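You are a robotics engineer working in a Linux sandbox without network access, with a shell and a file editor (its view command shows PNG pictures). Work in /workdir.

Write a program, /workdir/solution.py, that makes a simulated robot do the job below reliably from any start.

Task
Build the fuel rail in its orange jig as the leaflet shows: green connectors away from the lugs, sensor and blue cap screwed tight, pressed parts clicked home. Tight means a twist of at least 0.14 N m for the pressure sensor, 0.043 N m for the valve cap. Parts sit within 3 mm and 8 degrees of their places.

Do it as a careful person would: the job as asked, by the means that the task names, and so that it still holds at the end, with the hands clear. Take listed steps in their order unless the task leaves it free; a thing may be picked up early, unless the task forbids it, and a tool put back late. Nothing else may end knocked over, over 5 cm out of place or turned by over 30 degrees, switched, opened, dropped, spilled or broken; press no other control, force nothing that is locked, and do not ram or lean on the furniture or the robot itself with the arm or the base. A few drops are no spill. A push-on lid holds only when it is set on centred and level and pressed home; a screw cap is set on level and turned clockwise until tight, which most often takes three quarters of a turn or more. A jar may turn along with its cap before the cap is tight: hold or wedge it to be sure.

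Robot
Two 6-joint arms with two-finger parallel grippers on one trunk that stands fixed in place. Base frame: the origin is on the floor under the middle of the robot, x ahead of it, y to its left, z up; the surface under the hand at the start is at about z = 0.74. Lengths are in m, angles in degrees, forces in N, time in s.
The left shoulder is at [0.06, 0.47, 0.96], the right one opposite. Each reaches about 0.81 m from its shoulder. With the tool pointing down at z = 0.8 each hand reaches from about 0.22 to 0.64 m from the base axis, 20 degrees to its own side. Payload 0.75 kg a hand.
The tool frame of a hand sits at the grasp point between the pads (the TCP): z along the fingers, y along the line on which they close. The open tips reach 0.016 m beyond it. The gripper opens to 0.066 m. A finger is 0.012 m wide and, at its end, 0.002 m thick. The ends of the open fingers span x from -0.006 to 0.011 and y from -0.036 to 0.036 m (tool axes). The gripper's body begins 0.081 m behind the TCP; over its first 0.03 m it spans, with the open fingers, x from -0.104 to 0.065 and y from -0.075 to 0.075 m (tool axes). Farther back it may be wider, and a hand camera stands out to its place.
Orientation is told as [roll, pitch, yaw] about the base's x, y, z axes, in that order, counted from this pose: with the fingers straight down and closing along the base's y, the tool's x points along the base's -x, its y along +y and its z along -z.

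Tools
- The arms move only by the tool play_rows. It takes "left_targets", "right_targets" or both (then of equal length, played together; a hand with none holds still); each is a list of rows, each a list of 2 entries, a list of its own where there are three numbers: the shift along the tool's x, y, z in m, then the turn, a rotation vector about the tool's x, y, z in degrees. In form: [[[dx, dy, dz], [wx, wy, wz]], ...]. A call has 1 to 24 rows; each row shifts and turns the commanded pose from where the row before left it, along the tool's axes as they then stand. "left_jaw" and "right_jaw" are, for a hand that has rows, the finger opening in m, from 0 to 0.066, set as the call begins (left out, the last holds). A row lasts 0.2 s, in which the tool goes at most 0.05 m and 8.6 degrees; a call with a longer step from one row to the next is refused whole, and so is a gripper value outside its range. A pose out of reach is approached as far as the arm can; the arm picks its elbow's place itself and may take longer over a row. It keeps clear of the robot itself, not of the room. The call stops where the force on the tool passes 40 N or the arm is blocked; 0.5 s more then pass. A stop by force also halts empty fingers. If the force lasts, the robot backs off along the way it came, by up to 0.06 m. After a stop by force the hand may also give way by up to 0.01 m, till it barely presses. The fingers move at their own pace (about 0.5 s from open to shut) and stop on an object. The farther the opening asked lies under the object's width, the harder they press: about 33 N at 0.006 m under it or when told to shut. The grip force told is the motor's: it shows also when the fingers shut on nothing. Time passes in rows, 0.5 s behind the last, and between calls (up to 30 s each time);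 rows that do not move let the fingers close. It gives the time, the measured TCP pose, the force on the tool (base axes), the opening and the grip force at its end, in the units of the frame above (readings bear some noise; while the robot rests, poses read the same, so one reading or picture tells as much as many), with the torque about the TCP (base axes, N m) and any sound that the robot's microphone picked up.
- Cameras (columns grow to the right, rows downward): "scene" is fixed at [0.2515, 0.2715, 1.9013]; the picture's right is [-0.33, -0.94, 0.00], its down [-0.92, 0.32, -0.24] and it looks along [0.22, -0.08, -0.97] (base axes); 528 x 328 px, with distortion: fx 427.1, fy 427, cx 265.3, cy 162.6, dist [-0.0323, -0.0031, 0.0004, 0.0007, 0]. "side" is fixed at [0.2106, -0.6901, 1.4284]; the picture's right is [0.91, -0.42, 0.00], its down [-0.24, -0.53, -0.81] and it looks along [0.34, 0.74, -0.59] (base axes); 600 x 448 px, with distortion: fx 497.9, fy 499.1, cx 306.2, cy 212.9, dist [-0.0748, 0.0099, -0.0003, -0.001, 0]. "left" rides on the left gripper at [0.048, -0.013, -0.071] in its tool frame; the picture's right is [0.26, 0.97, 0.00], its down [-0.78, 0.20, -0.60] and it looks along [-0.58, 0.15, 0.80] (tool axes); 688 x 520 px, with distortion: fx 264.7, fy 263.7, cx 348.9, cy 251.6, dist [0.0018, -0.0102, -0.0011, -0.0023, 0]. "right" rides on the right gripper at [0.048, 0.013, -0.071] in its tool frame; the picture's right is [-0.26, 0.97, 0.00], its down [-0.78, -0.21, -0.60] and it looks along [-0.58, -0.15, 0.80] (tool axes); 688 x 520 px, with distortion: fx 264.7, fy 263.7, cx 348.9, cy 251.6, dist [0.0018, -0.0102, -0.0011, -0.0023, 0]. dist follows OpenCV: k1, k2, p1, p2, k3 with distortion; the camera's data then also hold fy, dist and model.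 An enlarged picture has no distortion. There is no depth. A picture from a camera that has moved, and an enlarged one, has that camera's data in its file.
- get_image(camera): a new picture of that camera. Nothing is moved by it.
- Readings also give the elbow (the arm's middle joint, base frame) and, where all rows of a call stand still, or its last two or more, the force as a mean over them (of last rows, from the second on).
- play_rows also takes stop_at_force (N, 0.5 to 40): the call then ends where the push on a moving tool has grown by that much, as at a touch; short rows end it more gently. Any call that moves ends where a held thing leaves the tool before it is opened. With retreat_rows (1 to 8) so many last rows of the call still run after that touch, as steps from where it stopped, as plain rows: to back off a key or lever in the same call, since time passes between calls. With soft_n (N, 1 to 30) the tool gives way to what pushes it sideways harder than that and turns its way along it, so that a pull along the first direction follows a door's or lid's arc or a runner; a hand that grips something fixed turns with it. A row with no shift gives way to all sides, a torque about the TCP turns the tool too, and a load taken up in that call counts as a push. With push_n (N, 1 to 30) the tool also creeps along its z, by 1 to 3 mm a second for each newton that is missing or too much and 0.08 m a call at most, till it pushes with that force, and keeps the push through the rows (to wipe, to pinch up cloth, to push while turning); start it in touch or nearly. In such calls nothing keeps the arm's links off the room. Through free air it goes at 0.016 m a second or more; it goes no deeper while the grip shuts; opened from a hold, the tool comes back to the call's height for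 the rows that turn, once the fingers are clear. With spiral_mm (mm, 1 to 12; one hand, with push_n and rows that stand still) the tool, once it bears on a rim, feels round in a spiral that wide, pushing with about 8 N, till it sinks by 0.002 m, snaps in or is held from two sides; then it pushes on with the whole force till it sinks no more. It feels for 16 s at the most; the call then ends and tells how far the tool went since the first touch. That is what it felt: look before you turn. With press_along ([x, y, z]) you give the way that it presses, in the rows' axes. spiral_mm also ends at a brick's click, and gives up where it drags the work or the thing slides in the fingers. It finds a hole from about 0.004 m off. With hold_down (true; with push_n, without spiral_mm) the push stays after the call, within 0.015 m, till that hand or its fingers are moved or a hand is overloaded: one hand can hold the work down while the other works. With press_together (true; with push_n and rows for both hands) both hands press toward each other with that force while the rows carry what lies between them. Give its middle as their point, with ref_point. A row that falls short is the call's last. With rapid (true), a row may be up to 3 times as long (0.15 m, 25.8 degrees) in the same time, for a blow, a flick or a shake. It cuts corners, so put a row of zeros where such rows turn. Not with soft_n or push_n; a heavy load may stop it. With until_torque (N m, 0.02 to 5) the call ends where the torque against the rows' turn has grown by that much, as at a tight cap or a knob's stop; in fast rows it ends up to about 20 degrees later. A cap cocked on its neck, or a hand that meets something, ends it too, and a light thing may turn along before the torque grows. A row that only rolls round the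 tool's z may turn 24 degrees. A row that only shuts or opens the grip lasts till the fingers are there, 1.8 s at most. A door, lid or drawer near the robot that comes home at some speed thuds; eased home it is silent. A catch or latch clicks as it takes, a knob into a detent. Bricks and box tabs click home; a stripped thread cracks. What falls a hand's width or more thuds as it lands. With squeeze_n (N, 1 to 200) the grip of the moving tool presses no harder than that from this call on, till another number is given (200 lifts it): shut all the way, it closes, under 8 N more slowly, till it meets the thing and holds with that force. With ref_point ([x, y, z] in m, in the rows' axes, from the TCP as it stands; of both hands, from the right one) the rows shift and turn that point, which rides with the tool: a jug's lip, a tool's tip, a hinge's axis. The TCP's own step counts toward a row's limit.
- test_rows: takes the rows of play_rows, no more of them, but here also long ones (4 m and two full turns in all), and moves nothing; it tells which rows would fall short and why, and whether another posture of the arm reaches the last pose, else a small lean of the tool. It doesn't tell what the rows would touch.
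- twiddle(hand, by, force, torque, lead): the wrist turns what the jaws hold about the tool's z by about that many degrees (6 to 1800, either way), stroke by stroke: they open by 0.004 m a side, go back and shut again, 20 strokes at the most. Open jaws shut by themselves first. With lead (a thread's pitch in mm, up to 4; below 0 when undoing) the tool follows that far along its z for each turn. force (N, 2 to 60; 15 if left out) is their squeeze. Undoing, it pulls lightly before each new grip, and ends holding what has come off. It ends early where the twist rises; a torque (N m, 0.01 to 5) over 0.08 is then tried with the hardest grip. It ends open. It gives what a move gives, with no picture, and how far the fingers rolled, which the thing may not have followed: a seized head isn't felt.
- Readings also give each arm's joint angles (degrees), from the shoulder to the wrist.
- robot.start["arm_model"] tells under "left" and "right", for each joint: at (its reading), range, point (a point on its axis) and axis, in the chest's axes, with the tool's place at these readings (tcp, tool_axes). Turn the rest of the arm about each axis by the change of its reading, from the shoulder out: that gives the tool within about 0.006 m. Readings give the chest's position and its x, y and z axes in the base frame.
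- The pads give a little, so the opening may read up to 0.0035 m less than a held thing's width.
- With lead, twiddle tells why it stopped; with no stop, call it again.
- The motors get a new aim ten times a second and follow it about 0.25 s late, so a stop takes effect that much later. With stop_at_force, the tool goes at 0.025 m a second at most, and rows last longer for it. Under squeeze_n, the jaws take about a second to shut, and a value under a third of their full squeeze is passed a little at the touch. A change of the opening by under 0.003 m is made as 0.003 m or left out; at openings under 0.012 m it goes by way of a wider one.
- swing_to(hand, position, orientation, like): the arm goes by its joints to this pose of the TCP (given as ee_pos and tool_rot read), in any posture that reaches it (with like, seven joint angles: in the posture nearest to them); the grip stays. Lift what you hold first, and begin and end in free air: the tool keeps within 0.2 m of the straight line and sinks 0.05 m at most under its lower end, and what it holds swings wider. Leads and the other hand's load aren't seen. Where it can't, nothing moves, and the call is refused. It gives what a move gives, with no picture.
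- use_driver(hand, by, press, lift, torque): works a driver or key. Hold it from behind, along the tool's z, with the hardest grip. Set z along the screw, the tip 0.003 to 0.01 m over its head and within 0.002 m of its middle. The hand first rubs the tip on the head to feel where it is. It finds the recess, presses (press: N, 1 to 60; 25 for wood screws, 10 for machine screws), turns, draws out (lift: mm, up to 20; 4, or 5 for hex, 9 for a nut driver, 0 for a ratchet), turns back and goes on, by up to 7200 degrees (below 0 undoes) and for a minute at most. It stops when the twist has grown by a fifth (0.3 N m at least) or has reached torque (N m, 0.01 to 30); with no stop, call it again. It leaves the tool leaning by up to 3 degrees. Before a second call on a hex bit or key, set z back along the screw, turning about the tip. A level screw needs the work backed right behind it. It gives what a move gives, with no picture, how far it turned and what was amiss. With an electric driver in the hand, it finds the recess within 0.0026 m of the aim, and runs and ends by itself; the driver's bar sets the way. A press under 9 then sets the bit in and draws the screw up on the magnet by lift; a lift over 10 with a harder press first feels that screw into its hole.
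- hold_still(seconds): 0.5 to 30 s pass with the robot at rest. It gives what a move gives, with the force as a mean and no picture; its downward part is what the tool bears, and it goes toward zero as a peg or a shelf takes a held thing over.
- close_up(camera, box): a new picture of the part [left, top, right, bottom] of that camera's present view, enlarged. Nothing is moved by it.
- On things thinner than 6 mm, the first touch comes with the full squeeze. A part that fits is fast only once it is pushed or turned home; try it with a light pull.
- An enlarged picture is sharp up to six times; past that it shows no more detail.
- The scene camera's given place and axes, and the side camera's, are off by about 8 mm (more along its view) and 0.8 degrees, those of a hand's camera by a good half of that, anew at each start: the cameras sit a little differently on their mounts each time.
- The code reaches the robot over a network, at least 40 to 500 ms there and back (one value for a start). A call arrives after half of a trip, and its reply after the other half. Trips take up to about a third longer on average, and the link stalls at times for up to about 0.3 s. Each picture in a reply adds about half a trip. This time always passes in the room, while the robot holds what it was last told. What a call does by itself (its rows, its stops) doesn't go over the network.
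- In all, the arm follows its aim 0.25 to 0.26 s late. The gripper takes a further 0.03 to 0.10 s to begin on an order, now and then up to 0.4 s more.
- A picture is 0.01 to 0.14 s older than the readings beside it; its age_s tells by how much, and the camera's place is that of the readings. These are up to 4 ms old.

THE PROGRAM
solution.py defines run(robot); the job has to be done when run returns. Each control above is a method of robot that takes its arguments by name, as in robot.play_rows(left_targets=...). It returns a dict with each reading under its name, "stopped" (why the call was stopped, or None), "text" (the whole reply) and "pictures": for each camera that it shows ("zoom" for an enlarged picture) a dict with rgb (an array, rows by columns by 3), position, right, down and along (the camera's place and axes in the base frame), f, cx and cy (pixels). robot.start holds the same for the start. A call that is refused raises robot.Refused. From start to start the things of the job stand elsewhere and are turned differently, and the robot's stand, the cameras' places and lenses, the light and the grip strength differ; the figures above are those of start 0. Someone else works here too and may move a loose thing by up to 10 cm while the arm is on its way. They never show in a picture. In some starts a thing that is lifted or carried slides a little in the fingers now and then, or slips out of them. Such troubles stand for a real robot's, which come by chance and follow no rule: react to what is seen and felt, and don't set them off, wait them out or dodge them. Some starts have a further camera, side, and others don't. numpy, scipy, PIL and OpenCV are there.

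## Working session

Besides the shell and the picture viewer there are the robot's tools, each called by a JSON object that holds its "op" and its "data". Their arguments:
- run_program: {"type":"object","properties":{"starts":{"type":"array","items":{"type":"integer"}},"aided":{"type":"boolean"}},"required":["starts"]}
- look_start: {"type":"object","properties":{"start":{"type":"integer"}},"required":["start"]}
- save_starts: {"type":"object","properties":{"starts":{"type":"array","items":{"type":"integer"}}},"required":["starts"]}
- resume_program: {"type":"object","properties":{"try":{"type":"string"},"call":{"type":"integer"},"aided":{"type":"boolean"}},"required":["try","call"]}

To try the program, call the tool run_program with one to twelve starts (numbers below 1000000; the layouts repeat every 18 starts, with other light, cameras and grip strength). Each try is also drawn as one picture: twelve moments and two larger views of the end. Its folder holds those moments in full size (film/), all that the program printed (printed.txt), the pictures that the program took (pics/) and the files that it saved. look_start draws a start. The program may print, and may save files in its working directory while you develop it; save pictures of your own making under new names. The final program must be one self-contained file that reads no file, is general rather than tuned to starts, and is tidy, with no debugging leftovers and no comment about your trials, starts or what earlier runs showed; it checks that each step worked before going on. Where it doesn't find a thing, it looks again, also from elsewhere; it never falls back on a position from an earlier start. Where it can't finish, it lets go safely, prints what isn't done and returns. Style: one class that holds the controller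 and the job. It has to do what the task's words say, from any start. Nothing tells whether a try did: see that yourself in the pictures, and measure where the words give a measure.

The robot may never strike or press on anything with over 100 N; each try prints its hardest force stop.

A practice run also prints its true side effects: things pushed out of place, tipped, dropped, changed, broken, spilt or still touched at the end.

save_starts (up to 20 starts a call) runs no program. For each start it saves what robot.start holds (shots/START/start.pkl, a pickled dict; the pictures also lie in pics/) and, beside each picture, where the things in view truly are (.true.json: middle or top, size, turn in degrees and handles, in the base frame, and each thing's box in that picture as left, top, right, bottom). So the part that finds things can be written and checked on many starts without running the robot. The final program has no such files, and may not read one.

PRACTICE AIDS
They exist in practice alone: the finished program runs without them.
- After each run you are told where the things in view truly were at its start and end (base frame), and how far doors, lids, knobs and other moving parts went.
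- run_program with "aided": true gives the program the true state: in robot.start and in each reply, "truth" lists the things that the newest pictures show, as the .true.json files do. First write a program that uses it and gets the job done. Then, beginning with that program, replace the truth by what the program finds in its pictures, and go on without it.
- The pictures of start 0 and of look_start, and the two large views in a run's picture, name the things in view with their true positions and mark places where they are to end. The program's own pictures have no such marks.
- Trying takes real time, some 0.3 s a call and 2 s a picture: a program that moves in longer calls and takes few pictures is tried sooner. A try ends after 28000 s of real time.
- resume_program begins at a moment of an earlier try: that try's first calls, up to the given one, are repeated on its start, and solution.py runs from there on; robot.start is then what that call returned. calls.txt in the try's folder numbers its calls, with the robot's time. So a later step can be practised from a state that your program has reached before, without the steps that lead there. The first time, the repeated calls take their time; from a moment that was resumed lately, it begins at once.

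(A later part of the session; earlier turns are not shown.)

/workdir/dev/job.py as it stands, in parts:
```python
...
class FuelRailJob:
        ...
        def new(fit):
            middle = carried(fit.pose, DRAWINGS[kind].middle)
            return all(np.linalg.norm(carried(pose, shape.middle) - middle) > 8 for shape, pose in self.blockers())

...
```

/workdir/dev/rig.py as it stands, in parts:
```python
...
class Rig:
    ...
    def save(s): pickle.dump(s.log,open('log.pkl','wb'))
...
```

View /workdir/tmp/m.png

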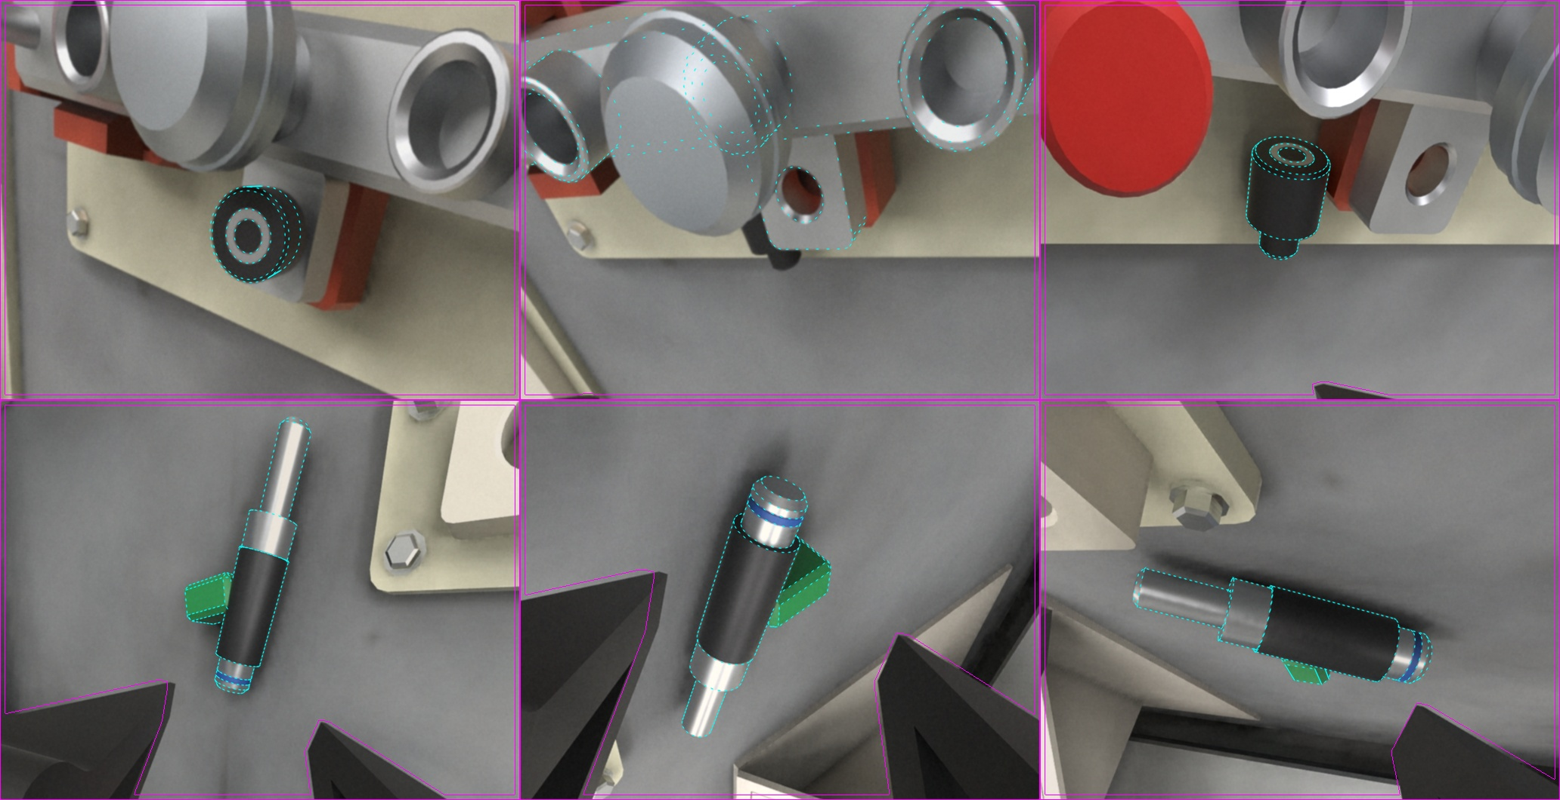

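```bash
cd /workdir; ls runs/062_start172/f09[6-9]* runs/062_start172/f10[0-3]*; python3 -c "
from PIL import Image
import glob
d='runs/062_start172/'
fs=sorted(glob.glob(d+'f097*'))[-1:]+[d+'f0987_158.jpg',d+'f0997_159.jpg',d+'f1010_162.jpg',d+'f1080_175.jpg',d+'f1096_178.jpg']
ims=[Image.open(f).convert('RGB').resize((520,400)) for f in fs]
W=Image.new('RGB',(1560,800))
for i,im in enumerate(ims): W.paste(im,((i%3)*520,(i//3)*400))
W.save('tmp/m.png')
"; sed 's/ t=[0-9]* cpu=[0-9]*//' runs/062_start172/log.txt | awk '/#9[67][0-9] /' | cut -c1-170 | head -30; grep -n -A8 "nozzle cap" src/b_shapes.py | head -80
```

```text
runs/062_start172/f0960_153.jpg
runs/062_start172/f0960_154.jpg
runs/062_start172/f0973_155.jpg
runs/062_start172/f0973_156.jpg
runs/062_start172/f0976_157.jpg
runs/062_start172/f0987_158.jpg
runs/062_start172/f0997_159.jpg
runs/062_start172/f0997_160.jpg
runs/062_start172/f1010_161.jpg
runs/062_start172/f1010_162.jpg
runs/062_start172/f1020_163.jpg
runs/062_start172/f1020_164.jpg
runs/062_start172/f1030_165.jpg
runs/062_start172/f1030_166.jpg
runs/062_start172/f1032_167.jpg
#960   follow nozzle cap f0960_153.jpg merit 0.79 [-0.   0.2 -0.2] [-0.3  0.2  0. ]
#960   follow injector f0960_154.jpg merit 0.62 [-0.3 -0.2  0. ] [-0.  -0.   0.5]
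#970   push right at [ 0.2  0.2 15.8] 3:11.8 3:11.5 5:9.1 5:4.5 5:0.3 5:-0.3 7:-0.4 no click [ 0.1 -0.4 -0.3] open 12.8 q [27. 35. 74. -1. 72. -4.]
#973   follow injector f0973_155.jpg merit 0.77 [-0.2 -0.2  0.1] [-0.7  0.1  0.5]
#973   follow nozzle cap f0973_156.jpg merit 0.81 [-0.  -0.9 -0.5] [ 0.4 -0.2 -2.1]
#973   inspect 0.81 [-0.  -0.8 -0.5] lean 0.4 spin -32.1
#973 checkpoint nozzle cap DONE
#973 STEP nozzle cap [139.5   0. ]
#973 take nozzle cap [-248.2  118.2   18.2] tilt 180
#976   follow nozzle cap f0976_157.jpg merit 0.74 [-0.3  0.  -0.2] [ 0.1 -0.   0. ]
220:    'nozzle cap': cap_drawing(7.4, 18, 5.2, YELLOW),
221-    'inlet cap': cap_drawing(7.45, 18, 5.0, RED),
222-    'valve cap': cap_drawing(7.15, 16, 4.6, BLUE),
223-    'bush': drawing(turned([(0, 0, BLACK), (3.9, 0), (4.9, 1.2), (4.9, 8), (8.9, 8), (8.9, 21.4), (8.2, 22.1),
224-                            (5.05, 22.1, METAL), (3.1, 22.1, BLACK), (0, 22.1)], step=1.5)),
225-    'damper': drawing(turned([(0, 0.2, METAL), (4.6, 0.2), (5.5, 1.4), (5.5, 10), (9.1, 10), (16, 14, PALE),
226-                              (16, 27.2, METAL), (12, 32.1, PALE), (0, 32.1)])),
227-}
228-
--
236:    'nozzle cap': (YELLOW, (0, 0, 9), 80, ANY_WAY),
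237-    'inlet cap': (RED, (0, 0, 9), 80, ANY_WAY),
238-    'valve cap': (BLUE, (0, 0, 8), 70, ANY_WAY),
239-    'bush': (BLACK, (0, 0, 13), 110, ANY_WAY),
240-    'damper': (METAL, (0, 0, 19), 150, (*ANY_WAY, (51, 0), (129, 0))),
241-}
242-
243-# Sections of a finger in the tool frame: z, x from, x to, inner face beyond half the opening, thickness.
244-FINGER = np.array([(15.8, -1.5, 8.5, 0.1, 1.6), (-24.6, -15.7, 16.4, 3.9, 15.6), (-45, -27, 28, 5, 23),
--
308:    'nozzle cap': ((10, 14.8, TOP, 0), (16, 14.8, TOP, 1), (2, 14.8, FOOT, 1)),
309-    'inlet cap': ((10, 14.9, TOP, 0), (16, 14.9, TOP, 1), (2, 14.9, FOOT, 1)),
310-    'valve cap': ((9, 14.3, TOP, 0), (14.5, 14.3, TOP, 1), (1.5, 14.3, FOOT, 1)),
311-    'bush': ((16.5, 17.8, TOP, 0), (20.3, 17.8, TOP, 1), (-0.3, 9.8, FOOT, 0), (5.5, 9.8, FOOT, 0)),
312-    'damper': ((21, 32, TOP, 0), (3, 11, FOOT, 0)),
313-}
314-# How deep in the hand the held spot lies, how much wider than the part the fingers come down, and the drawback.
315-BITES = ((11.3, 9, 0), (13.8, 5.5, 1))
316-
```

View /workdir/tmp/m.png

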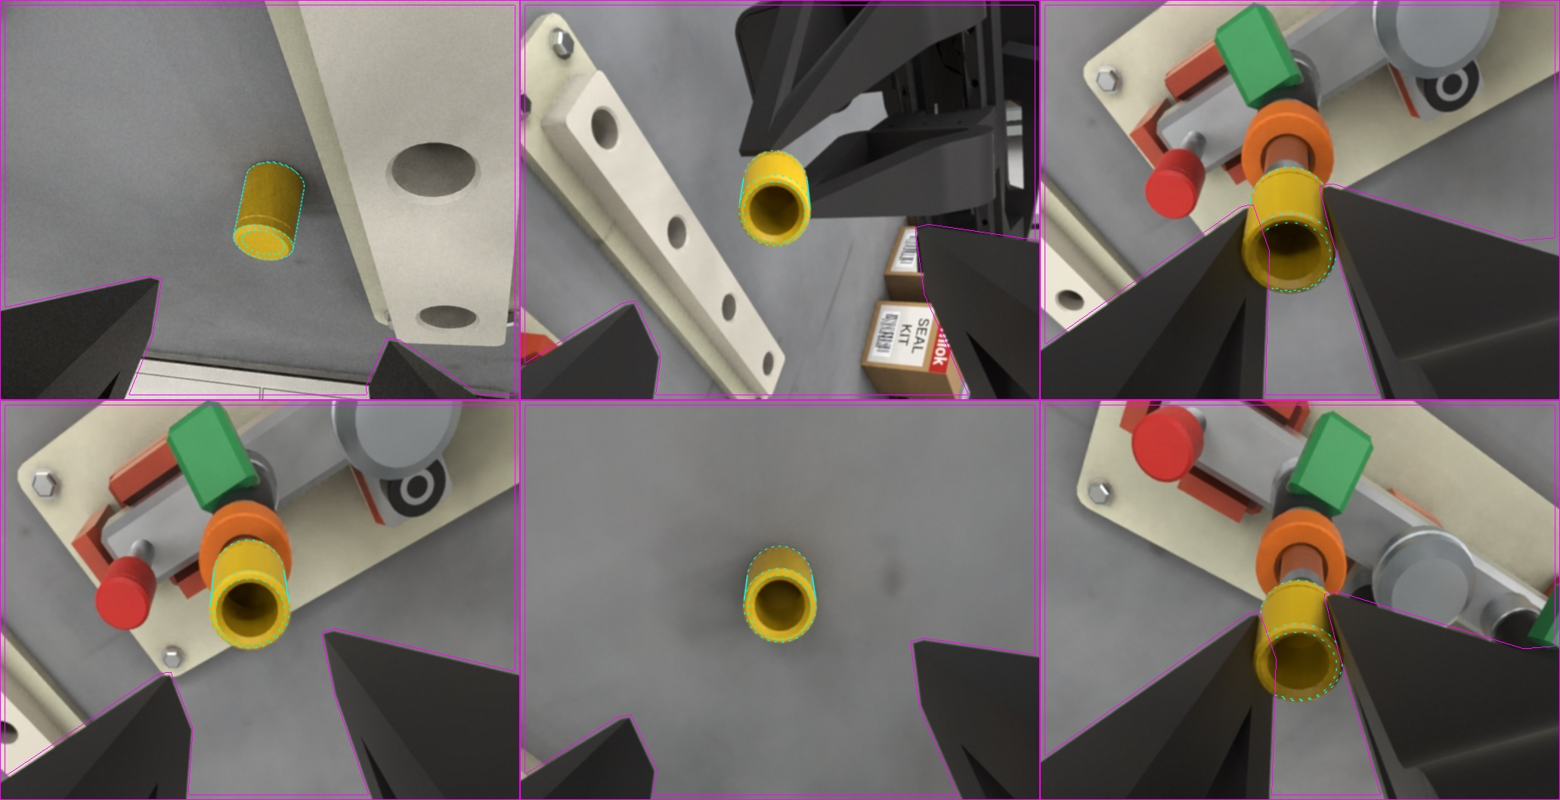

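```bash
cd /workdir; cat src/f_find.py; sed -n 195,242p src/b_shapes.py
```

```text
    # ------------------------------------------------------------ finding the parts

    def ground(self, point):
        """The height of what a loose part at this point rests on: the table or the plate of the jig."""
        return 8.0 if abs(point[0]) < 215 and abs(point[1] - 9) < 49 else 0.3

    def map_clutter(self, views):
        """Bars the back of the bench where no view has shown it bare; the leaflet there leans away from its foot."""
        cell, size = 4.0, self.bare.shape[::-1]
        to_base, corner = inverse(self.base @ shift(z=TABLE_HEIGHT)), np.array([140.0, -800.0])
        for view in (view for view in views if view.balanced):
            light, a, b = np.moveaxis(tones_of(view.photo), -1, 0)
            odd = ((light > 0.25) | (np.hypot(a, b) > 0.25)) & (silhouette(view, self.fixed + self.blockers()) == 0)
            seen_from = Record(**{**vars(view), 'pose': to_base @ view.pose})
            odd, shown = plan_view(seen_from, np.float32(odd), 0.0, corner, size, cell)
            odd = cv2.morphologyEx(np.uint8(shown & (odd > 0.5)), cv2.MORPH_CLOSE, square(5)) | ~shown
            self.bare |= shown & (cv2.morphologyEx(odd, cv2.MORPH_OPEN, square(9)) == 0)
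        x = corner[0] + cell * np.arange(size[0])
        clutter = cv2.morphologyEx(np.uint8(~self.bare), cv2.MORPH_OPEN, square(7)) > 0
        barred = np.maximum.accumulate((clutter & (x > to_base[0, 3] + 170)) | (x > 810), axis=1)
        heights = np.uint8(np.minimum(barred * (15 + 2 * cell * np.cumsum(barred, axis=1)), 255))
        heights[:, 0], heights[:, 1:11] = 200, 130
        to_map = shift(*-MAP_CORNER) @ inverse(to_base) @ shift(*corner) @ np.diag([cell, cell, 1, 1])
        self.barred = cv2.warpAffine(heights, to_map[:2, [0, 1, 3]], MAP_SIZE[::-1], flags=cv2.INTER_NEAREST,
                                     borderMode=cv2.BORDER_REPLICATE)
        self.maps = {}

    def in_the_open(self, point):
        column, row = (point[:2] - MAP_CORNER).astype(int)
        return bool(self.on_bench(point)) and self.barred[row, column] == 0

    def fallen_rails(self, view, pixel):
        """The poses, with the mark at this pixel, in which the rail may have come down on what is under it."""
        shape, mark = DRAWINGS['rail'], MARKS['rail'][1]
        yaws, rolls, pitches = np.mgrid[-35:36:2.5, 0:360:20, -12:13:2] * DEG
        poses = turn('z', self.rail_heading + yaws) @ turn('y', pitches) @ turn('x', rolls)
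        heights = np.full(yaws.shape, 30.0)
        for _ in range(4):
            poses[..., :3, 3] = on_level(view, pixel, heights[..., None]) - poses[..., :3, :3] @ mark
            heights -= [self.headroom(row, shape.skin[::6], 0) for row in poses]
        lowest = (poses @ shift(z=12))[..., 2, 3].argmin(-1)
        poses = np.take_along_axis(poses, lowest[..., None, None, None], 2).reshape(-1, 4, 4)
        return list(poses[poses[:, 2, 3] < 75])

    def guesses(self, kind, view, pixel):
        """The least misfit, and the likeliest poses, of a resting part whose mark is at this pixel."""
        shape, mark = DRAWINGS[kind], MARKS[kind][1]
        poses = self.fallen_rails(view, pixel) if kind == 'rail' and self.rail_heading is not None else []
        for pose in resting_turns(kind):
            lowest, anchor = carried(pose, shape.corners)[:, 2].min(), carried(pose, mark)
            spot = on_level(view, pixel, anchor[2] - lowest)
            spot = on_level(view, pixel, anchor[2] - lowest + self.ground(spot))
            poses.append(shift(*(spot - anchor)) @ pose)
        slid = [slide(view, shape, pose, 15 if kind == 'damper' else 7) for pose in poses]
        misfits, poses = zip(*sorted(slid, key=lambda guess: guess[0]))
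        attitudes = np.unique([pose[2, :3].round(2) for pose in poses], axis=0, return_index=True)[1]
        likeliest = sorted({0, 1, 2, 3, *(() if kind == 'rail' else attitudes)})
        return misfits[0] + 0.4 * (1 - showing(view, shape, poses[0])), [poses[k] for k in likeliest if k < len(poses)]

    def recognise(self, kind, view, guesses, views):
        """The best fit, in all the views, that grows from guesses made in one of them."""
        shape, best, blockers = DRAWINGS[kind], Record(merit=0.0), self.fixed + self.blockers()
        for guess in guesses:
            doubt, pose = self.rest_doubt(guess, 3), guess
            if kind == 'rail' and self.rail_heading is not None:
                doubt = scatter(4, (10, 1.5, 1.5))
                pose = search(view, shape, guess, doubt, self.rng)
            pose = refine([view], shape, pose, doubt, (3, 2, 1.5), self.fixed).pose
            others = [other for other in views if showing(other, shape, pose) > 0.2]
            fit = refine(others, shape, pose, doubt, (4, 3, 2, 1.5, 1, 1), self.fixed, guess)
            share, count = agreement(others, shape, fit.pose, blockers)
            fit.merit = share * min(1, 0.55 + 0.3 * count) - 0.01 * fit.stray - 0.05 * (MARKS[kind][0] == METAL)
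            best = max(best, fit, key=lambda option: option.merit)
        return best

    @staticmethod
    def rest_doubt(pose, height):
        """How far a resting part may be from a guess: one that stands is level, one that lies may lean."""
        standing = abs(pose[2, 2]) > 0.99
        doubt = scatter((3, 3, 0.3), (0.3, 0.3, 5)) if standing else scatter((3, 3, height), 7)
        to_part = adjoint(frame(pose[:3, :3].T, 0))
        return to_part @ doubt @ to_part.T

    def candidates(self, kind, views):
        """The patches in the views that may be a part of this kind, the best first."""
        paint, _, least, _ = MARKS[kind]
        found, screened = [], []
        for view in views:
            found += [Record(view=view, pixel=pixel, spot=on_level(view, pixel, 12.0), size=min(area / least, 3))
                      for pixel, area in patches(view, paint, self.blockers()) if least < area < 14 * least]
        for patch in sorted(found, key=lambda option: -option.size * self.rng.uniform(1, 1.1)):
            near = [other.misfit for other in screened if np.linalg.norm(other.spot - patch.spot) < 15]
            if len(near) < 3 and min(near, default=1) > 0.3 and len(screened) < 100 and self.in_the_open(patch.spot):
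                patch.misfit, patch.guesses = self.guesses(kind, patch.view, patch.pixel)
                screened.append(patch)
        return sorted([patch for patch in screened if patch.misfit < 0.8], key=lambda option: option.misfit)

    def find_parts(self, views, enough):
        """Gives lost parts the best fits in these views that have enough merit; doubtful ones get a close look."""
        def new(fit):
            middle = carried(fit.pose, DRAWINGS[kind].middle)
            return all(np.linalg.norm(carried(pose, shape.middle) - middle) > 8 for shape, pose in self.blockers())

        for kind in MARKS:
            lost, fits = [part for part in self.parts if part.kind == kind and part.pose is None], []
            for patch in self.candidates(kind, views) if lost else []:
                column, row = np.int32(patch.pixel)
                if lost and len(fits) < 16 and not silhouette(patch.view, self.blockers())[row, column]:
                    fits.append(self.recognise(kind, patch.view, patch.guesses, views))
                    if fits[-1].merit > SURE and new(fits[-1]):
                        lost.pop().pose = levelled(kind, fits[-1].pose)
            for fit in sorted(fits, key=lambda option: -option.merit)[:COUNTS.get(kind, 1) + 2]:
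                if lost and fit.merit > FAINT and new(fit):
                    lost[-1].pose = levelled(kind, fit.pose)
                    if fit.merit > enough or self.examine(self.look_at(lost[-1]), lost[-1], SURE):
                        lost.pop()
                    else:
                        lost[-1].pose = None

    def overlooks(self, arm, pose, points):
        """Which points the camera, with the tool at this pose, sees steeply and in the upper half of its picture."""
        camera = pose @ arm.camera
        sight = points - camera[:3, 3]
        pixels = project(self.lenses[arm.name], sight @ camera[:3, :3])
        return (abs(pixels - (344, 128)) < (325, 112)).all(1) & (unit(sight)[:, 2] < -0.72)

    def scan(self, around=None, reach=2000.0):
        """Views that show the bench, or the part of it round a point, twice over."""
        grid = np.meshgrid(np.arange(240, 790, 20), np.arange(-670, 680, 20), TABLE_HEIGHT)
        cells = carried(self.base, np.stack(grid, -1).reshape(-1, 3))
        wanted = 2.0 * (np.linalg.norm(cells - (0 if around is None else around), axis=1) < reach)
        nearest = np.argmin([np.linalg.norm(cells - self.shoulder(arm), axis=1) for arm in self.arms], axis=0)
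        views = []
        for k, arm in enumerate(self.arms):
            for _ in range(0 if arm.held else 9):
                own = np.flatnonzero((nearest == k) & (wanted > 0))
                if (wanted[own] ** 2).sum() < min(60, reach / 5):
                    break
                turns = hand_turns(self.rng, 1500, 35)
                poses = self.facing(arm, cells[self.rng.choice(own, len(turns))], 340, turns, -0.25)
                q, usable = self.joints(arm, poses)
                usable &= abs(q[:, 3]) < 90 * DEG
                usable[usable] = self.headroom(poses[usable], self.riders(arm), 30) > 30
                shown = np.reshape([self.overlooks(arm, pose, cells) for pose in poses[usable]], (-1, len(cells)))
                gains = shown @ (wanted ** 4 * np.where(nearest == k, 1, 0.5)) / (4 + abs(q[usable] - arm.q).max(1))
                if not gains.any():
                    break
                self.travel(arm, poses[usable][gains.argmax()])
                wanted = np.maximum(wanted - shown[gains.argmax()], 0)
                views += [self.picture(arm, zoom=1.8, middle=(x, 0)) for x in (0, PICTURE[0])]
        return views

    def survey(self, around=None, reach=2000.0):
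        views = self.scan(around, reach)
        for view in views:
            self.sight_jig(view)
        self.map_clutter(views)
        self.find_parts(views, LIKELY if around is None else SURE)

    def look_for(self, part):
        """Searches the bench round the place where a part has gone missing."""
        if part.kind == 'rail':
            self.rail_heading = heading(part.pose)
        spot, part.pose = carried(part.pose, part.drawing.middle) * (1, 1, 0), None
        for reach in (60 + part.drawing.radius, 160 + part.drawing.radius):
            if part.pose is None:
                self.survey(spot, reach)

    def follow(self, view, shape, poses, doubt, blockers):
        """The fit of a drawing that is expected near one of some poses; if it isn't there, the search is widened."""
        poses, best = np.reshape(poses, (-1, 4, 4)), Record(merit=-1.0)
        scale = view.focal / np.linalg.norm(carried(poses[0], shape.middle) - view.pose[:3, 3])
        spins = next((SPIN_TRIALS[kind] for kind in SPIN_TRIALS if shape is DRAWINGS[kind]), (0,))
        to_middle = adjoint(shift(*-shape.middle))
        doubt = doubt + to_middle @ scatter(0, (0, 0, 4 * any(spins))) @ to_middle.T
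        for spread, pose, spin in product((0, 2, 12), poses, spins):
            if best.merit > (CLEAR if spin else PLAIN):
                break
            pose = pose @ turn('z', spin * DEG)
            start = search(view, shape, pose, doubt * spread, self.rng, blockers) if spread else pose
            fit = refine([view], shape, start, doubt * max(spread / 2, 1), (0.8 * scale, 0.5 * scale, 3, 2, 1.5, 1.5),
                         blockers, pose)
            fit.merit = agreement([view], shape, fit.pose, blockers)[0] - 0.003 * spread - 0.0007 * abs(spin)
            best = max(best, fit, key=lambda option: option.merit)
        return best

    def framing(self, part, pose, margin):
        """Points that frame a part, or the middle of a long one, with a margin."""
        corners = part.drawing.corners
        low, high = np.maximum(corners.min(0), -80) - margin, np.minimum(corners.max(0), 80) + margin
        return carried(pose, block(*np.c_[low, high].ravel()))

    def examine(self, arm, part, enough=LIKELY):
        """Mends a resting part's pose from a close view; tells whether it was there."""
        view, blockers = self.picture(arm, self.framing(part, part.pose, 8), 3), self.fixed + self.blockers(part)
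        seats = [step.seat for step in self.steps if step.part is part]
        fit = self.follow(view, part.drawing, [part.pose] + seats, self.rest_doubt(part.pose, 0.8), blockers)
        if fit.merit < SURE and not seats:
            mark = project(view, carried(inverse(view.pose) @ fit.pose, MARKS[part.kind][1]))
            for guess in self.guesses(part.kind, view, mark)[1]:
                other = self.follow(view, part.drawing, guess, self.rest_doubt(guess, 0.8), blockers)
                fit = other if other.merit > max(fit.merit + 0.05, SURE) else fit
        if fit.merit > enough:
            part.pose = levelled(part.kind, fit.pose)
        return fit.merit > enough

    def covered(self, part, camera):
        """The share of a part's upper half that other parts hide from a camera."""
        points = carried(part.pose, part.drawing.skin[part.drawing.skin[:, 2] > part.drawing.middle[2]][::5])
        return np.any([hidden(shape, carried(inverse(pose), points), (inverse(pose) @ camera)[:3, 3])
                       for shape, pose in self.fixed + self.blockers(part)], axis=0).mean()

    def look_at(self, part):
        """Takes a hand to where its camera has a free and slanting view of a part; gives that arm."""
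        middle, options = carried(part.pose, part.drawing.middle), []
        for distance in (160, 260, 400):
            for arm in () if options else self.arms:
                poses = self.facing(arm, middle, distance, hand_turns(self.rng, 800, 50))
                q, usable = self.joints(arm, poses)
                usable &= self.headroom(poses, self.riders(arm), 20) > 15
                costs = strain(q) / 2 + 0.3 * abs(q - arm.q).max(1) + \
                    4 * abs(unit((poses @ arm.camera)[:, :3, 3] - middle)[:, 2] - 0.78)
                options += [(costs[k] + 10 * self.covered(part, poses[k] @ arm.camera), arm, poses[k])
                            for k in np.flatnonzero(usable)[:60]]
        _, arm, pose = min(options, key=lambda option: option[0])
        self.travel(arm, pose)
        return arm

    def follow_held(self, view, part, tool, adrift, blockers):
        """The fit of a held part, in a hand whose place is this uncertain; it may have swung round between the pads."""
        pads, best = shift(PAD_X, 0, BITES[0][0]), Record(merit=-1.0)
        for swing in np.outer(np.arange(0, 57, 8 if part.kind == 'rail' else 28), (1, -1)).ravel()[1:]:
            in_hand = pads @ turn('y', swing * DEG) @ inverse(pads) @ part.in_hand
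            to_middle = adjoint(shift(*-part.drawing.middle) @ inverse(in_hand) @ pads)
            doubt = to_middle @ (scatter((0.6, 0.3, 1.0), (1.5, 4.0, 2.0)) + scatter(adrift, 0)) @ to_middle.T
            fit = self.follow(view, part.drawing, tool @ in_hand, doubt, blockers)
            fit.merit += -0.06 if swing else 0.06
            best = max(best, fit, key=lambda option: option.merit)
            if best.merit > SURE:
                break
        return best

    def examine_held(self, arm, view):
        """Mends the pose of the part in the hand; tells whether it was seen."""
        part, tool = arm.held, view.pose @ inverse(arm.camera)
        fit = self.follow_held(view, part, tool, 0.0, self.blockers())
        if fit.merit > LIKELY:
            part.in_hand = inverse(tool) @ fit.pose
        return fit.merit > LIKELY
    connector = carried(shift(z=34.3) @ turn('x', 114.3 * DEG) @ shift(z=16.5), np.vstack([half, -half]))
    body = [(0, 0, METAL), (5.2, 0), (6.6, 1.8), (6.6, 3.6, BLUE), (6.6, 5.6, METAL), (6.6, 11, BLACK), (8.35, 11),
            (8.35, 45), (7.8, 45, METAL), (7.8, 55), (4.7, 55), (4.7, 77.1), (3.5, 78.3), (0, 78.3)]
    return drawing(turned(body), solid(connector, GREEN, 2, foot=True))


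def sensor_drawing():
    top = [(8.5, 20.2, BRASS), (8.5, 21.6), (10.85, 21.6), (10.85, 25.7), (9.05, 27.5), (8.3, 27.5, BLACK), (8.3, 44),
           (7.3, 45), (0, 45)]
    return drawing(turned([(0, 0, BRASS), (4.55, 0), (5.55, 1.9), (5.55, 9.8)]), turned(top),
                   solid(hexagon(0, 0, 24, 10.7, 19.3) + hexagon(0, 0, 22.2, 9.8, 20.2), BRASS, 2, foot=True))


def cap_drawing(radius, height, bore, paint):
    return drawing(turned([(bore, 3, paint), (bore, 0.4), (radius, 0.4), (radius, height - 1), (radius - 1, height),
                           (0, height)], step=1.5))


FIXTURE = fixture_drawing()
DRAWINGS = {
    'rail': rail_drawing(),
    'injector': injector_drawing(),
    'sensor': sensor_drawing(),
    'ring': drawing(turned([(5.2, 1.5, AMBER), (5.2, 0.5), (10.5, 0.5), (10.5, 9.5), (10, 10), (6.2, 10), (5.2, 9),
                            (5.2, 1.5)], step=1.5)),
    'nozzle cap': cap_drawing(7.4, 18, 5.2, YELLOW),
    'inlet cap': cap_drawing(7.45, 18, 5.0, RED),
    'valve cap': cap_drawing(7.15, 16, 4.6, BLUE),
    'bush': drawing(turned([(0, 0, BLACK), (3.9, 0), (4.9, 1.2), (4.9, 8), (8.9, 8), (8.9, 21.4), (8.2, 22.1),
                            (5.05, 22.1, METAL), (3.1, 22.1, BLACK), (0, 22.1)], step=1.5)),
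    'damper': drawing(turned([(0, 0.2, METAL), (4.6, 0.2), (5.5, 1.4), (5.5, 10), (9.1, 10), (16, 14, PALE),
                              (16, 27.2, METAL), (12, 32.1, PALE), (0, 32.1)])),
}

# What gives a part away: a paint, where on the part it is, its least area, and the (tilt, spin) degrees it rests in.
ANY_WAY = ((0, 0), (90, 0), (180, 0))
MARKS = {
    'rail': (BRASS, (-93, 0, 27), 30, ((0, 0),)),
    'injector': (GREEN, (0, -17, 26), 60, ((80, 0), (94, 0), (80, 180), (94, 180), (88, -40), (88, -140))),
    'sensor': (BRASS, (0, 0, 15), 120, ((88, 0), (100, 0), (88, 30), (100, 30), (55, 0), (0, 0), (180, 0))),
    'ring': (AMBER, (0, 0, 6), 90, ((0, 0), (90, 0))),
    'nozzle cap': (YELLOW, (0, 0, 9), 80, ANY_WAY),
    'inlet cap': (RED, (0, 0, 9), 80, ANY_WAY),
    'valve cap': (BLUE, (0, 0, 8), 70, ANY_WAY),
    'bush': (BLACK, (0, 0, 13), 110, ANY_WAY),
    'damper': (METAL, (0, 0, 19), 150, (*ANY_WAY, (51, 0), (129, 0))),
}
```

```bash
cd /workdir; cat src/c_vision.py
```

```text
# ---------------------------------------------------------------- seeing

PAINT_HUES = np.array([0, 0, 0, 40, 29, 60, 83, 75, 174, 238]) * DEG
PAINT_DEPTHS = np.array([1, 1, 1, 0.98, 1.25, 1.16, 1.3, 0.78, 0.75, 0.76])


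def project(view, points):
    """Pixels of points that are given in the camera's frame."""
    return points[..., :2] / np.maximum(points[..., 2:], 2.0) * view.focal + view.centre


def rays(view, pixels):
    """The directions in the world that these pixels look along."""
    flat = (np.asarray(pixels) - view.centre) / view.focal
    return np.concatenate([flat, np.ones_like(flat[..., :1])], -1) @ view.pose[:3, :3].T


def on_level(view, pixels, height):
    """Where these pixels' rays meet a level."""
    way, eye = rays(view, pixels), view.pose[:3, 3]
    return eye + way * ((height - eye[2]) / np.minimum(way[..., 2:], -1e-3))


def fill(image, pixels, value):
    corners = cv2.convexHull(np.clip(pixels * 8, -1e6, 1e6).round().astype(np.int32))
    cv2.fillConvexPoly(image, corners, value, shift=3)


def in_sight(view, points):
    """The pixels of points given in the camera's frame, and whether these are in the picture and past the fingers."""
    pixels = project(view, points)
    whole = np.clip(pixels.round(), 0, np.array(view.masked.shape[::-1]) - 1).astype(int)
    return pixels, (points[..., 2] > 20) & (view.masked[whole[..., 1], whole[..., 0]] == 0)


@lru_cache(6)
def tones_of(photo):
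    """Log brightness and two log colour ratios of a photo (its bytes, size and table's grey), zero for that grey."""
    data, size, grey = photo
    rgb = cv2.GaussianBlur(np.frombuffer(data, np.uint8).reshape(size).astype(np.float32), (0, 0), 0.8)
    logs = cv2.log(cv2.transform(rgb, np.c_[np.diag(128 / np.array(grey)), np.full(3, 8)]))
    mix = np.float32([[1 / 3, 1 / 3, 1 / 3, -np.log(136)], [1, -1, 0, 0], [0.5, 0.5, -1, 0]])
    return cv2.transform(logs, mix)


def likeness(tones, paint, width=12 * DEG):
    """How well tones agree with a paint, from 0 to 1."""
    light, a, b = np.moveaxis(tones, -1, 0)
    depth = np.hypot(a, b) + 1e-6
    agreement = (a * np.cos(PAINT_HUES[paint]) + b * np.sin(PAINT_HUES[paint])) / depth
    coloured = np.exp((agreement - 1) / width ** 2) * np.clip(depth / PAINT_DEPTHS[paint] / 0.3 - 1, 0, 1)
    plain = np.clip((0.5 - depth) / 0.2, 0, 1)
    return np.where(paint > BLACK, coloured, np.where(paint == BLACK, plain * np.clip(-light / 0.3 - 0.7, 0, 1), plain))


def edges(view, shape, pose, blockers=()):
    """The edges of a drawing that the picture can show, where the (drawing, pose) blockers let it."""
    to_camera = inverse(view.pose) @ pose
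    eye = inverse(to_camera)[:3, 3]
    rows = outline(shape, eye)
    rows = rows[in_sight(view, carried(to_camera, rows[:, :3]))[1]]
    rows = rows[~hidden(shape, rows[:, :3] + 0.25 * rows[:, 9:12], eye)]
    for other, other_pose in blockers:
        to_other = inverse(other_pose) @ pose
        points, other_eye = carried(to_other, rows[:, :3] + 0.8 * unit(eye - rows[:, :3])), carried(to_other, eye)
        near = np.linalg.norm(np.cross(other.middle - other_eye, unit(points - other_eye)), axis=1) < other.radius
        if near.any():
            near[near] = hidden(other, points[near], other_eye)
            rows = rows[~near]
    return rows


def trace(view, rows, pose):
    """Pixels of edge rows, the way across each, and how fast it moves that way with the drawing's pose."""
    to_camera = inverse(view.pose) @ pose
    rotation, points = to_camera[:3, :3], carried(to_camera, rows[:, :3])
    pixels = project(view, points)
    along = unit(project(view, points + 0.05 * rows[:, 3:6] @ rotation.T) - pixels)
    across = along[:, ::-1] * [1, -1]
    way = ((project(view, points + 0.05 * rows[:, 6:9] @ rotation.T) - pixels) * across).sum(1)
    across *= np.where(way < 0, -1, 1)[:, None]
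    pull = np.c_[across, -(across * points[:, :2]).sum(1) / points[:, 2]] * (view.focal / points[:, 2:]) @ rotation
    return pixels, across, np.c_[pull, np.cross(rows[:, :3], pull)]


def misses(view, rows, pixels, across, width):
    """How far the picture's edge lies from each drawn one, and how sure it is that there is one."""
    steps = np.arange(-int(3 * width) - 5, int(3 * width) + 6)
    profile = 0
    for aside in (-2, 0, 2):
        at = pixels[:, None] + across[:, None] * steps[:, None] + aside * across[:, None, ::-1] * [1, -1]
        profile = profile + cv2.remap(tones_of(view.photo), at.astype(np.float32), None, cv2.INTER_LINEAR,
                                      borderMode=cv2.BORDER_REPLICATE) / 3
    tints = np.exp(profile[..., :1] * 0.5) * profile * [0, 0.7, 0.7] + np.exp(profile[..., :1] * 0.5) * [2, 0, 0]
    slope = np.linalg.norm(tints[:, 2:] - tints[:, :-2], axis=2)[:, 1:-1] / 2
    before, here, after = slope[:, :-2], slope[:, 1:-1], slope[:, 2:]
    peak = (here >= before) & (here > after)
    offsets = steps[3:-3] + np.where(peak, 0.5 * (before - after) / np.minimum(before - 2 * here + after, -1e-9), 0)
    inner, outer = rows[:, 12:13].astype(int), rows[:, 13:14].astype(int)
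    beyond = np.where(outer == BACKDROP, 1 - 0.8 * (inner > BLACK) * likeness(profile[:, 6:], inner),
                      0.1 + 0.9 * likeness(profile[:, 6:], outer))
    darker = np.where((inner == BLACK) & (outer == BACKDROP) & (profile[:, :-6, 0] > profile[:, 6:, 0]), 0.3, 1)
    strength = peak * here ** 2 / (here ** 2 + 0.018 ** 2) * (0.1 + 0.9 * likeness(profile[:, :-6], inner))
    weights = strength * beyond * darker * np.exp(-0.5 * (offsets / width) ** 2)
    total = weights.sum(1)
    return (weights * offsets).sum(1) / (total + 1e-9), total / (total + 0.15)


def refine(views, shape, pose, doubt, widths=(3, 2, 1.5, 1, 1), blockers=(), expected=None):
    """Moves a drawing onto its edges in the views; `doubt` is the covariance of the expected pose at its middle."""
    expected = pose if expected is None else expected
    to_middle = adjoint(shift(*-shape.middle))
    belief = to_middle.T @ np.linalg.inv(doubt) @ to_middle
    seen, evidence, support = [], np.zeros((6, 6)), [np.zeros(1)]
    for k, width in enumerate(widths):
        if k % 3 == 0:
            seen = [(view, edges(view, shape, pose, blockers)) for view in views]
            seen = [(view, rows) for view, rows in seen if len(rows) > 5]
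        evidence, pull, support = np.zeros((6, 6)), belief @ difference(pose, expected), [np.zeros(1)]
        for view, rows in seen:
            pixels, across, slopes = trace(view, rows, pose)
            offsets, sure = misses(view, rows, pixels, across, width)
            weighted = slopes.T * sure / (2 * width) ** 2
            evidence += weighted @ slopes
            pull += weighted @ offsets
            support.append(sure[rows[:, 12] != rows[:, 13]])
        pose = pose @ nudge(np.linalg.solve(evidence + belief, pull))
    support, stray = np.concatenate(support), difference(pose, expected)
    return Record(pose=pose, score=support.mean(), count=len(support), evidence=evidence,
                  stray=np.sqrt(stray @ belief @ stray))


@lru_cache(36)
def edge_lines(photo):
    """The pixels on edges, with one bit for each of eight directions in which they are crossed."""
    tones = tones_of(photo)
    gx, gy = cv2.Sobel(tones, -1, 1, 0), cv2.Sobel(tones, -1, 0, 1)
    best = ((gx * gx + gy * gy) * np.float32([1, 0.4, 0.4])).argmax(2)[..., None]
    gx, gy = np.take_along_axis(gx, best, 2)[..., 0], np.take_along_axis(gy, best, 2)[..., 0]
    lines = cv2.Canny((gx * 1000).astype(np.int16), (gy * 1000).astype(np.int16), 110, 180, L2gradient=True) > 0
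    direction = np.arctan2(gy, gx) * 8 / np.pi
    return np.packbits([lines & (abs((direction - k + 4) % 8 - 4) < 0.9) for k in range(8)], axis=0)


@lru_cache(4)
def edge_distances(photo):
    """For eight directions, each pixel's distance to the nearest edge that is crossed in that direction."""
    return np.array([np.minimum(cv2.distanceTransform(1 - lines, cv2.DIST_L2, 3), 99).astype(np.float16)
                     for lines in np.unpackbits(edge_lines(photo), axis=0)])


def direction_bins(across):
    return np.round(np.arctan2(across[:, 1], across[:, 0]) * 8 / np.pi).astype(int) % 8


def search(view, shape, pose, doubt, rng, blockers=()):
    """Finds a drawing that may lie many pixels off, by breeding the poses whose outline comes nearest to edges."""
    rows = edges(view, shape, pose, blockers)
    rows = rows[rows[:, 12] != rows[:, 13]]
    rows = rows[::max(1, len(rows) // 150)]
    if len(rows) < 20:
        return pose
    pixels, across, _ = trace(view, rows, pose)
    root = adjoint(shift(*shape.middle)) @ np.linalg.cholesky(doubt)
    slopes = np.stack([project(view, carried(inverse(view.pose) @ pose @ nudge(1e-3 * step), rows[:, :3])) - pixels
                       for step in root.T]) * 1e3
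    reach = max(np.sqrt((slopes ** 2).sum((0, 2)).mean()), 4.0)
    bins, last = direction_bins(across), np.array(view.masked.shape[::-1]) - 1
    trials = rng.normal(size=(2000, 6))
    for cap in np.geomspace(min(reach, 25), 3, 3 + int(2 * np.log2(reach / 3))):
        at = np.clip(pixels + np.tensordot(trials, slopes, 1) + 0.5, 0, last).astype(int)
        cost = np.minimum(edge_distances(view.photo)[bins, at[..., 1], at[..., 0]], cap).mean(1) / cap
        best = trials[np.argsort(cost + 0.002 * (trials ** 2).sum(1))[:40]]
        trials = np.vstack([best, best[rng.integers(0, 20, 500)] +
                            0.6 * rng.multivariate_normal(np.zeros(6), np.cov(best.T), 500)])
    return pose @ nudge(root @ trials[0])


def plan_view(view, image, height, corner, size, cell):
    """A picture redrawn from above as if all of it lay at one height, and which cells it shows."""
    x, y = np.meshgrid(corner[0] + cell * np.arange(size[0]), corner[1] + cell * np.arange(size[1]))
    points = carried(inverse(view.pose), np.stack([x, y, np.full(x.shape, height)], -1))
    pixels, shown = in_sight(view, points)
    return cv2.remap(image, pixels.astype(np.float32), None, cv2.INTER_LINEAR), shown


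def jig_guess(view):
    """The level pose at which the jig's blocks best cover what is orange in the picture, and how well."""
    cell, half = 4.0, 56
    corner = view.pose[:2, 3] - 640
    orange = np.float32(likeness(tones_of(view.photo), ORANGE, 9 * DEG))
    orange, shown = plan_view(view, orange, 22.0, corner, (320, 320), cell)
    orange = cv2.GaussianBlur(np.float32(orange * shown), (0, 0), 1.5)
    best = Record(score=0.0, pose=None)
    for yaw in np.arange(0, 360, 4) * DEG:
        pattern = np.zeros((2 * half + 1, 2 * half + 1), np.float32)
        for box in ORANGE_BLOCKS + [(190, 200, -14, 14), (-200, -190, -14, 14)]:
            fill(pattern, carried(turn('z', yaw), block(*box, 0, 1))[:, :2] / cell + half, 1.0)
        _, score, _, at = cv2.minMaxLoc(cv2.matchTemplate(orange, pattern / pattern.sum(), cv2.TM_CCORR))
        if score > best.score:
            best = Record(score=score, pose=shift(*(corner + (np.array(at) + half) * cell)) @ turn('z', yaw))
    return best


def silhouette(view, things, lowest=-np.inf):
    """The pixels that (drawing, pose) things cover, leaving out their pieces below some height."""
    covered = np.zeros(view.masked.shape, np.uint8)
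    for shape, pose in things:
        to_camera = inverse(view.pose) @ pose
        for hull in shape.hulls:
            corners = carried(to_camera, hull)
            if hull[:, 2].max() > lowest and corners[:, 2].min() > 5:
                fill(covered, project(view, corners), 1)
    return covered


def square(size):
    return np.ones((size, size), np.uint8)


def disc(radius):
    return cv2.getStructuringElement(cv2.MORPH_ELLIPSE, (2 * radius + 1,) * 2)


def pixel_sizes(view, pixels):
    """How wide these pixels are where they show the table."""
    sight = carried(inverse(view.pose), on_level(view, pixels, 10.0))
    return np.minimum(sight[..., 2] / view.focal * np.sqrt(unit(sight)[..., 2]), 2.0)


def patches(view, paint, things):
    """Middles and areas of the patches of a paint that known things don't explain; bare metal shows by its edges."""
    known = silhouette(view, things) | view.masked
    if paint not in (BRASS, GREEN, BLUE):
        known |= silhouette(view, [(FIXTURE, np.eye(4))], 12)
    size = np.median(pixel_sizes(view, np.argwhere(np.ones((9, 9))) * PICTURE / 8))
    if paint == METAL:
        known = cv2.dilate(known, square(9))
        for pixel in trace(view, edges(view, FIXTURE, np.eye(4)), np.eye(4))[0]:
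            cv2.circle(known, pixel.round().astype(int), int(6 / size), 1, -1)
        lines, doubled = np.unpackbits(edge_lines(view.photo) * (known == 0), axis=0), np.arange(8) * np.pi / 4
        weights = np.float32([np.ones(8), np.cos(doubled), np.sin(doubled)])
        total, cos, sin = [cv2.GaussianBlur(layer, (0, 0), 11 / size) for layer in np.tensordot(weights, lines, 1)]
        rounded = (total - np.hypot(cos, sin)) / size
        peaks = (rounded == cv2.dilate(rounded, square(int(30 / size)))) & (rounded > 0.03)
        return [(at[::-1], 2000 * rounded[tuple(at)]) for at in np.argwhere(peaks)]
    tones = tones_of(view.photo).copy()
    if paint == BLACK:
        tones[..., 0] -= np.minimum(cv2.morphologyEx(tones[..., 0], cv2.MORPH_CLOSE, square(int(25 / size) * 2 + 1)), 0)
    marked = np.uint8((likeness(tones, paint, 9 * DEG) > 0.5) & (cv2.dilate(known, square(3)) == 0))
    marked = cv2.morphologyEx(marked, cv2.MORPH_CLOSE, square(3))
    marked = cv2.morphologyEx(marked, cv2.MORPH_OPEN, disc(int(4.5 / size) if paint == BLACK else 1))
    _, _, stats, middles = cv2.connectedComponentsWithStats(marked)
    return list(zip(middles[1:], stats[1:, cv2.CC_STAT_AREA] * pixel_sizes(view, middles[1:]) ** 2))


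def resting_turns(kind):
    """The turns in which a part of this kind may be found."""
    step = min(30.0, 500 / DRAWINGS[kind].radius)
    return [turn('z', yaw * DEG) @ turn('y', tilt * DEG) @ turn('z', spin * DEG) for tilt, spin in MARKS[kind][3]
            for yaw in (np.arange(0, 360, step) if tilt % 180 or kind == 'rail' else [0])]


def slide(view, shape, pose, reach):
    """Shifts a drawing across the picture to where its outline is nearest to edges; gives the misfit too."""
    depth = carried(inverse(view.pose) @ pose, shape.middle)[2]
    rows = edges(view, shape, pose)
    rows = rows[rows[:, 12] != rows[:, 13]]
    rows = rows[::max(1, len(rows) // 100)]
    if len(rows) < 15:
        return 1.0, pose
    pixels, across, _ = trace(view, rows, pose)
    scale, steps = view.focal / depth, np.arange(-reach, reach + 0.1, 1.0)
    offsets = np.stack(np.meshgrid(steps, steps), -1).reshape(-1, 2)
    at = np.clip(pixels + scale * offsets[:, None] + 0.5, 0, np.array(view.masked.shape[::-1]) - 1).astype(int)
    distances = edge_distances(view.photo)[direction_bins(across), at[..., 1], at[..., 0]]
    misfit = np.minimum(distances / (2.5 * scale), 1).mean(1)
    middle = carried(pose, shape.middle)
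    moved = on_level(view, project(view, carried(inverse(view.pose), middle)) + scale * offsets[misfit.argmin()],
                     middle[2])
    return misfit.min(), shift(*(moved - middle)) @ pose


def agreement(views, shape, pose, blockers):
    """The share of a drawing's outline that the views bear out, and how many whole views of it they amount to."""
    shares, weights = [0.0], [1e-6]
    for view in views:
        rows = edges(view, shape, pose, blockers)
        rows = rows[rows[:, 12] != rows[:, 13]]
        if len(rows) > 10:
            pixels, across, _ = trace(view, rows, pose)
            column, row = pixels.round().astype(int).T
            near = np.clip(2.5 - edge_distances(view.photo)[direction_bins(across), row, column], 0, 1)
            shares.append((misses(view, rows, pixels, across, 1.0)[1] * (0.3 + 0.7 * near)).mean())
            weights.append(showing(view, shape, pose))
    return np.average(shares, weights=weights), sum(weights)


def showing(view, shape, pose):
    """How much of a drawing is in a view."""
    return in_sight(view, carried(inverse(view.pose) @ pose, shape.corners))[1].mean()
```

```bash
cd /workdir; for f in runs/0[456]*_start*/log.txt; do grep -n "STAND UP" $f | while IFS=: read n rest; do b=$(sed -n "1,${n}p" $f | grep " push " | tail -1 | sed 's/ t=[0-9]* cpu=[0-9]*//' | cut -c1-120); a=$(sed -n "$n,\$p" $f | grep -m1 " inspect " | sed 's/ t=[0-9]* cpu=[0-9]*//' | cut -c1-70); echo "$(basename $(dirname $f)) $(echo $rest | sed 's/ t=[0-9]* cpu=[0-9]*//' | cut -c1-60) || $a"; done; done; grep -n "cant" dev/common.py | head
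```

```text
058_start72 #472 STAND UP [-19.3 0.2 53.6] [ 2.6 -0.9 4.6] || #481   inspect 0.82 [-0.1 -0.2  1.2] lean 0.1 spin 0.0
058_start77 #500 STAND UP [-19.6 1. 53.5] [ 2.4 -0.7 4.8] || #511   inspect 0.84 [0.4 0.1 1. ] lean 0.0 spin -0.1
058_start81 #582 STAND UP [-27.3 -1. 50.1] [3.5 0.5 4.2] || #589   inspect 0.07 [3.4 0.7 5.1] lean 28.5 spin 166.4
058_start99 #566 STAND UP [-25. -0.8 51.2] [ 3.1 -0.3 5.2] || #575   inspect 0.73 [-2.5 -0.   4.9] lean 23.2 spin 1.3
058_start99 #575 STAND UP [ 19.9 -10.4 52.4] [-2.5 -0. 4.9] || #584   inspect 0.83 [ 0.3 -0.1  1.4] lean 0.1 spin 6.6
059_start117 #540 STAND UP [-18.9 0.2 53.8] [ 2.5 -0.3 4.3] || #549   inspect 0.83 [-0.  -0.2  1.1] lean 0.1 spin -0.1
060_start144 #469 STAND UP [-26.8 0.1 50.3] [3.4 0.4 4. ] || #476   inspect 0.84 [-0.1 -0.1  1.1] lean 0.2 spin -0.6
061_start149 #510 STAND UP [-26.1 1.2 50.7] [3.1 0.1 5.1] || #518   inspect 0.84 [0.1 0.1 0.6] lean 0.2 spin -0.1
061_start153 #525 STAND UP [-27.3 0.1 50. ] [3.9 0.1 4. ] || #531   inspect 0.28 [0.  3.7 5.6] lean 32.6 spin -87.5
061_start153 #619 STAND UP [-21.6 -1.3 52.7] [ 2.7 -0.4 5.1] || #628   inspect 0.83 [-0.2 -0.1  1. ] lean 0.1 spin -0.0
062_start162 #471 STAND UP [-20.9 0.2 53. ] [ 2.7 -0.5 4.9] || #482   inspect 0.84 [0.5 0.1 0.8] lean 0.1 spin -0.0
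062_start167 #489 STAND UP [-24.2 -0.5 51.6] [ 2.9 -0.4 5.2] || #498   inspect 0.81 [-0.3 -0.3  0.8] lean 0.1 spin -0.0
062_start171 #490 STAND UP [-25.5 0.1 51. ] [3.8 0.1 3.6] || #497   inspect 0.17 [ 0.7 -0.   2.3] lean 0.4 spin 0.4
129:    def plan_cant(self, step):
130:        s = super().plan_cant(step)
132:            self.say('  cant', r1(s[:3, 2]), r1(slant(s) / DEG))
```

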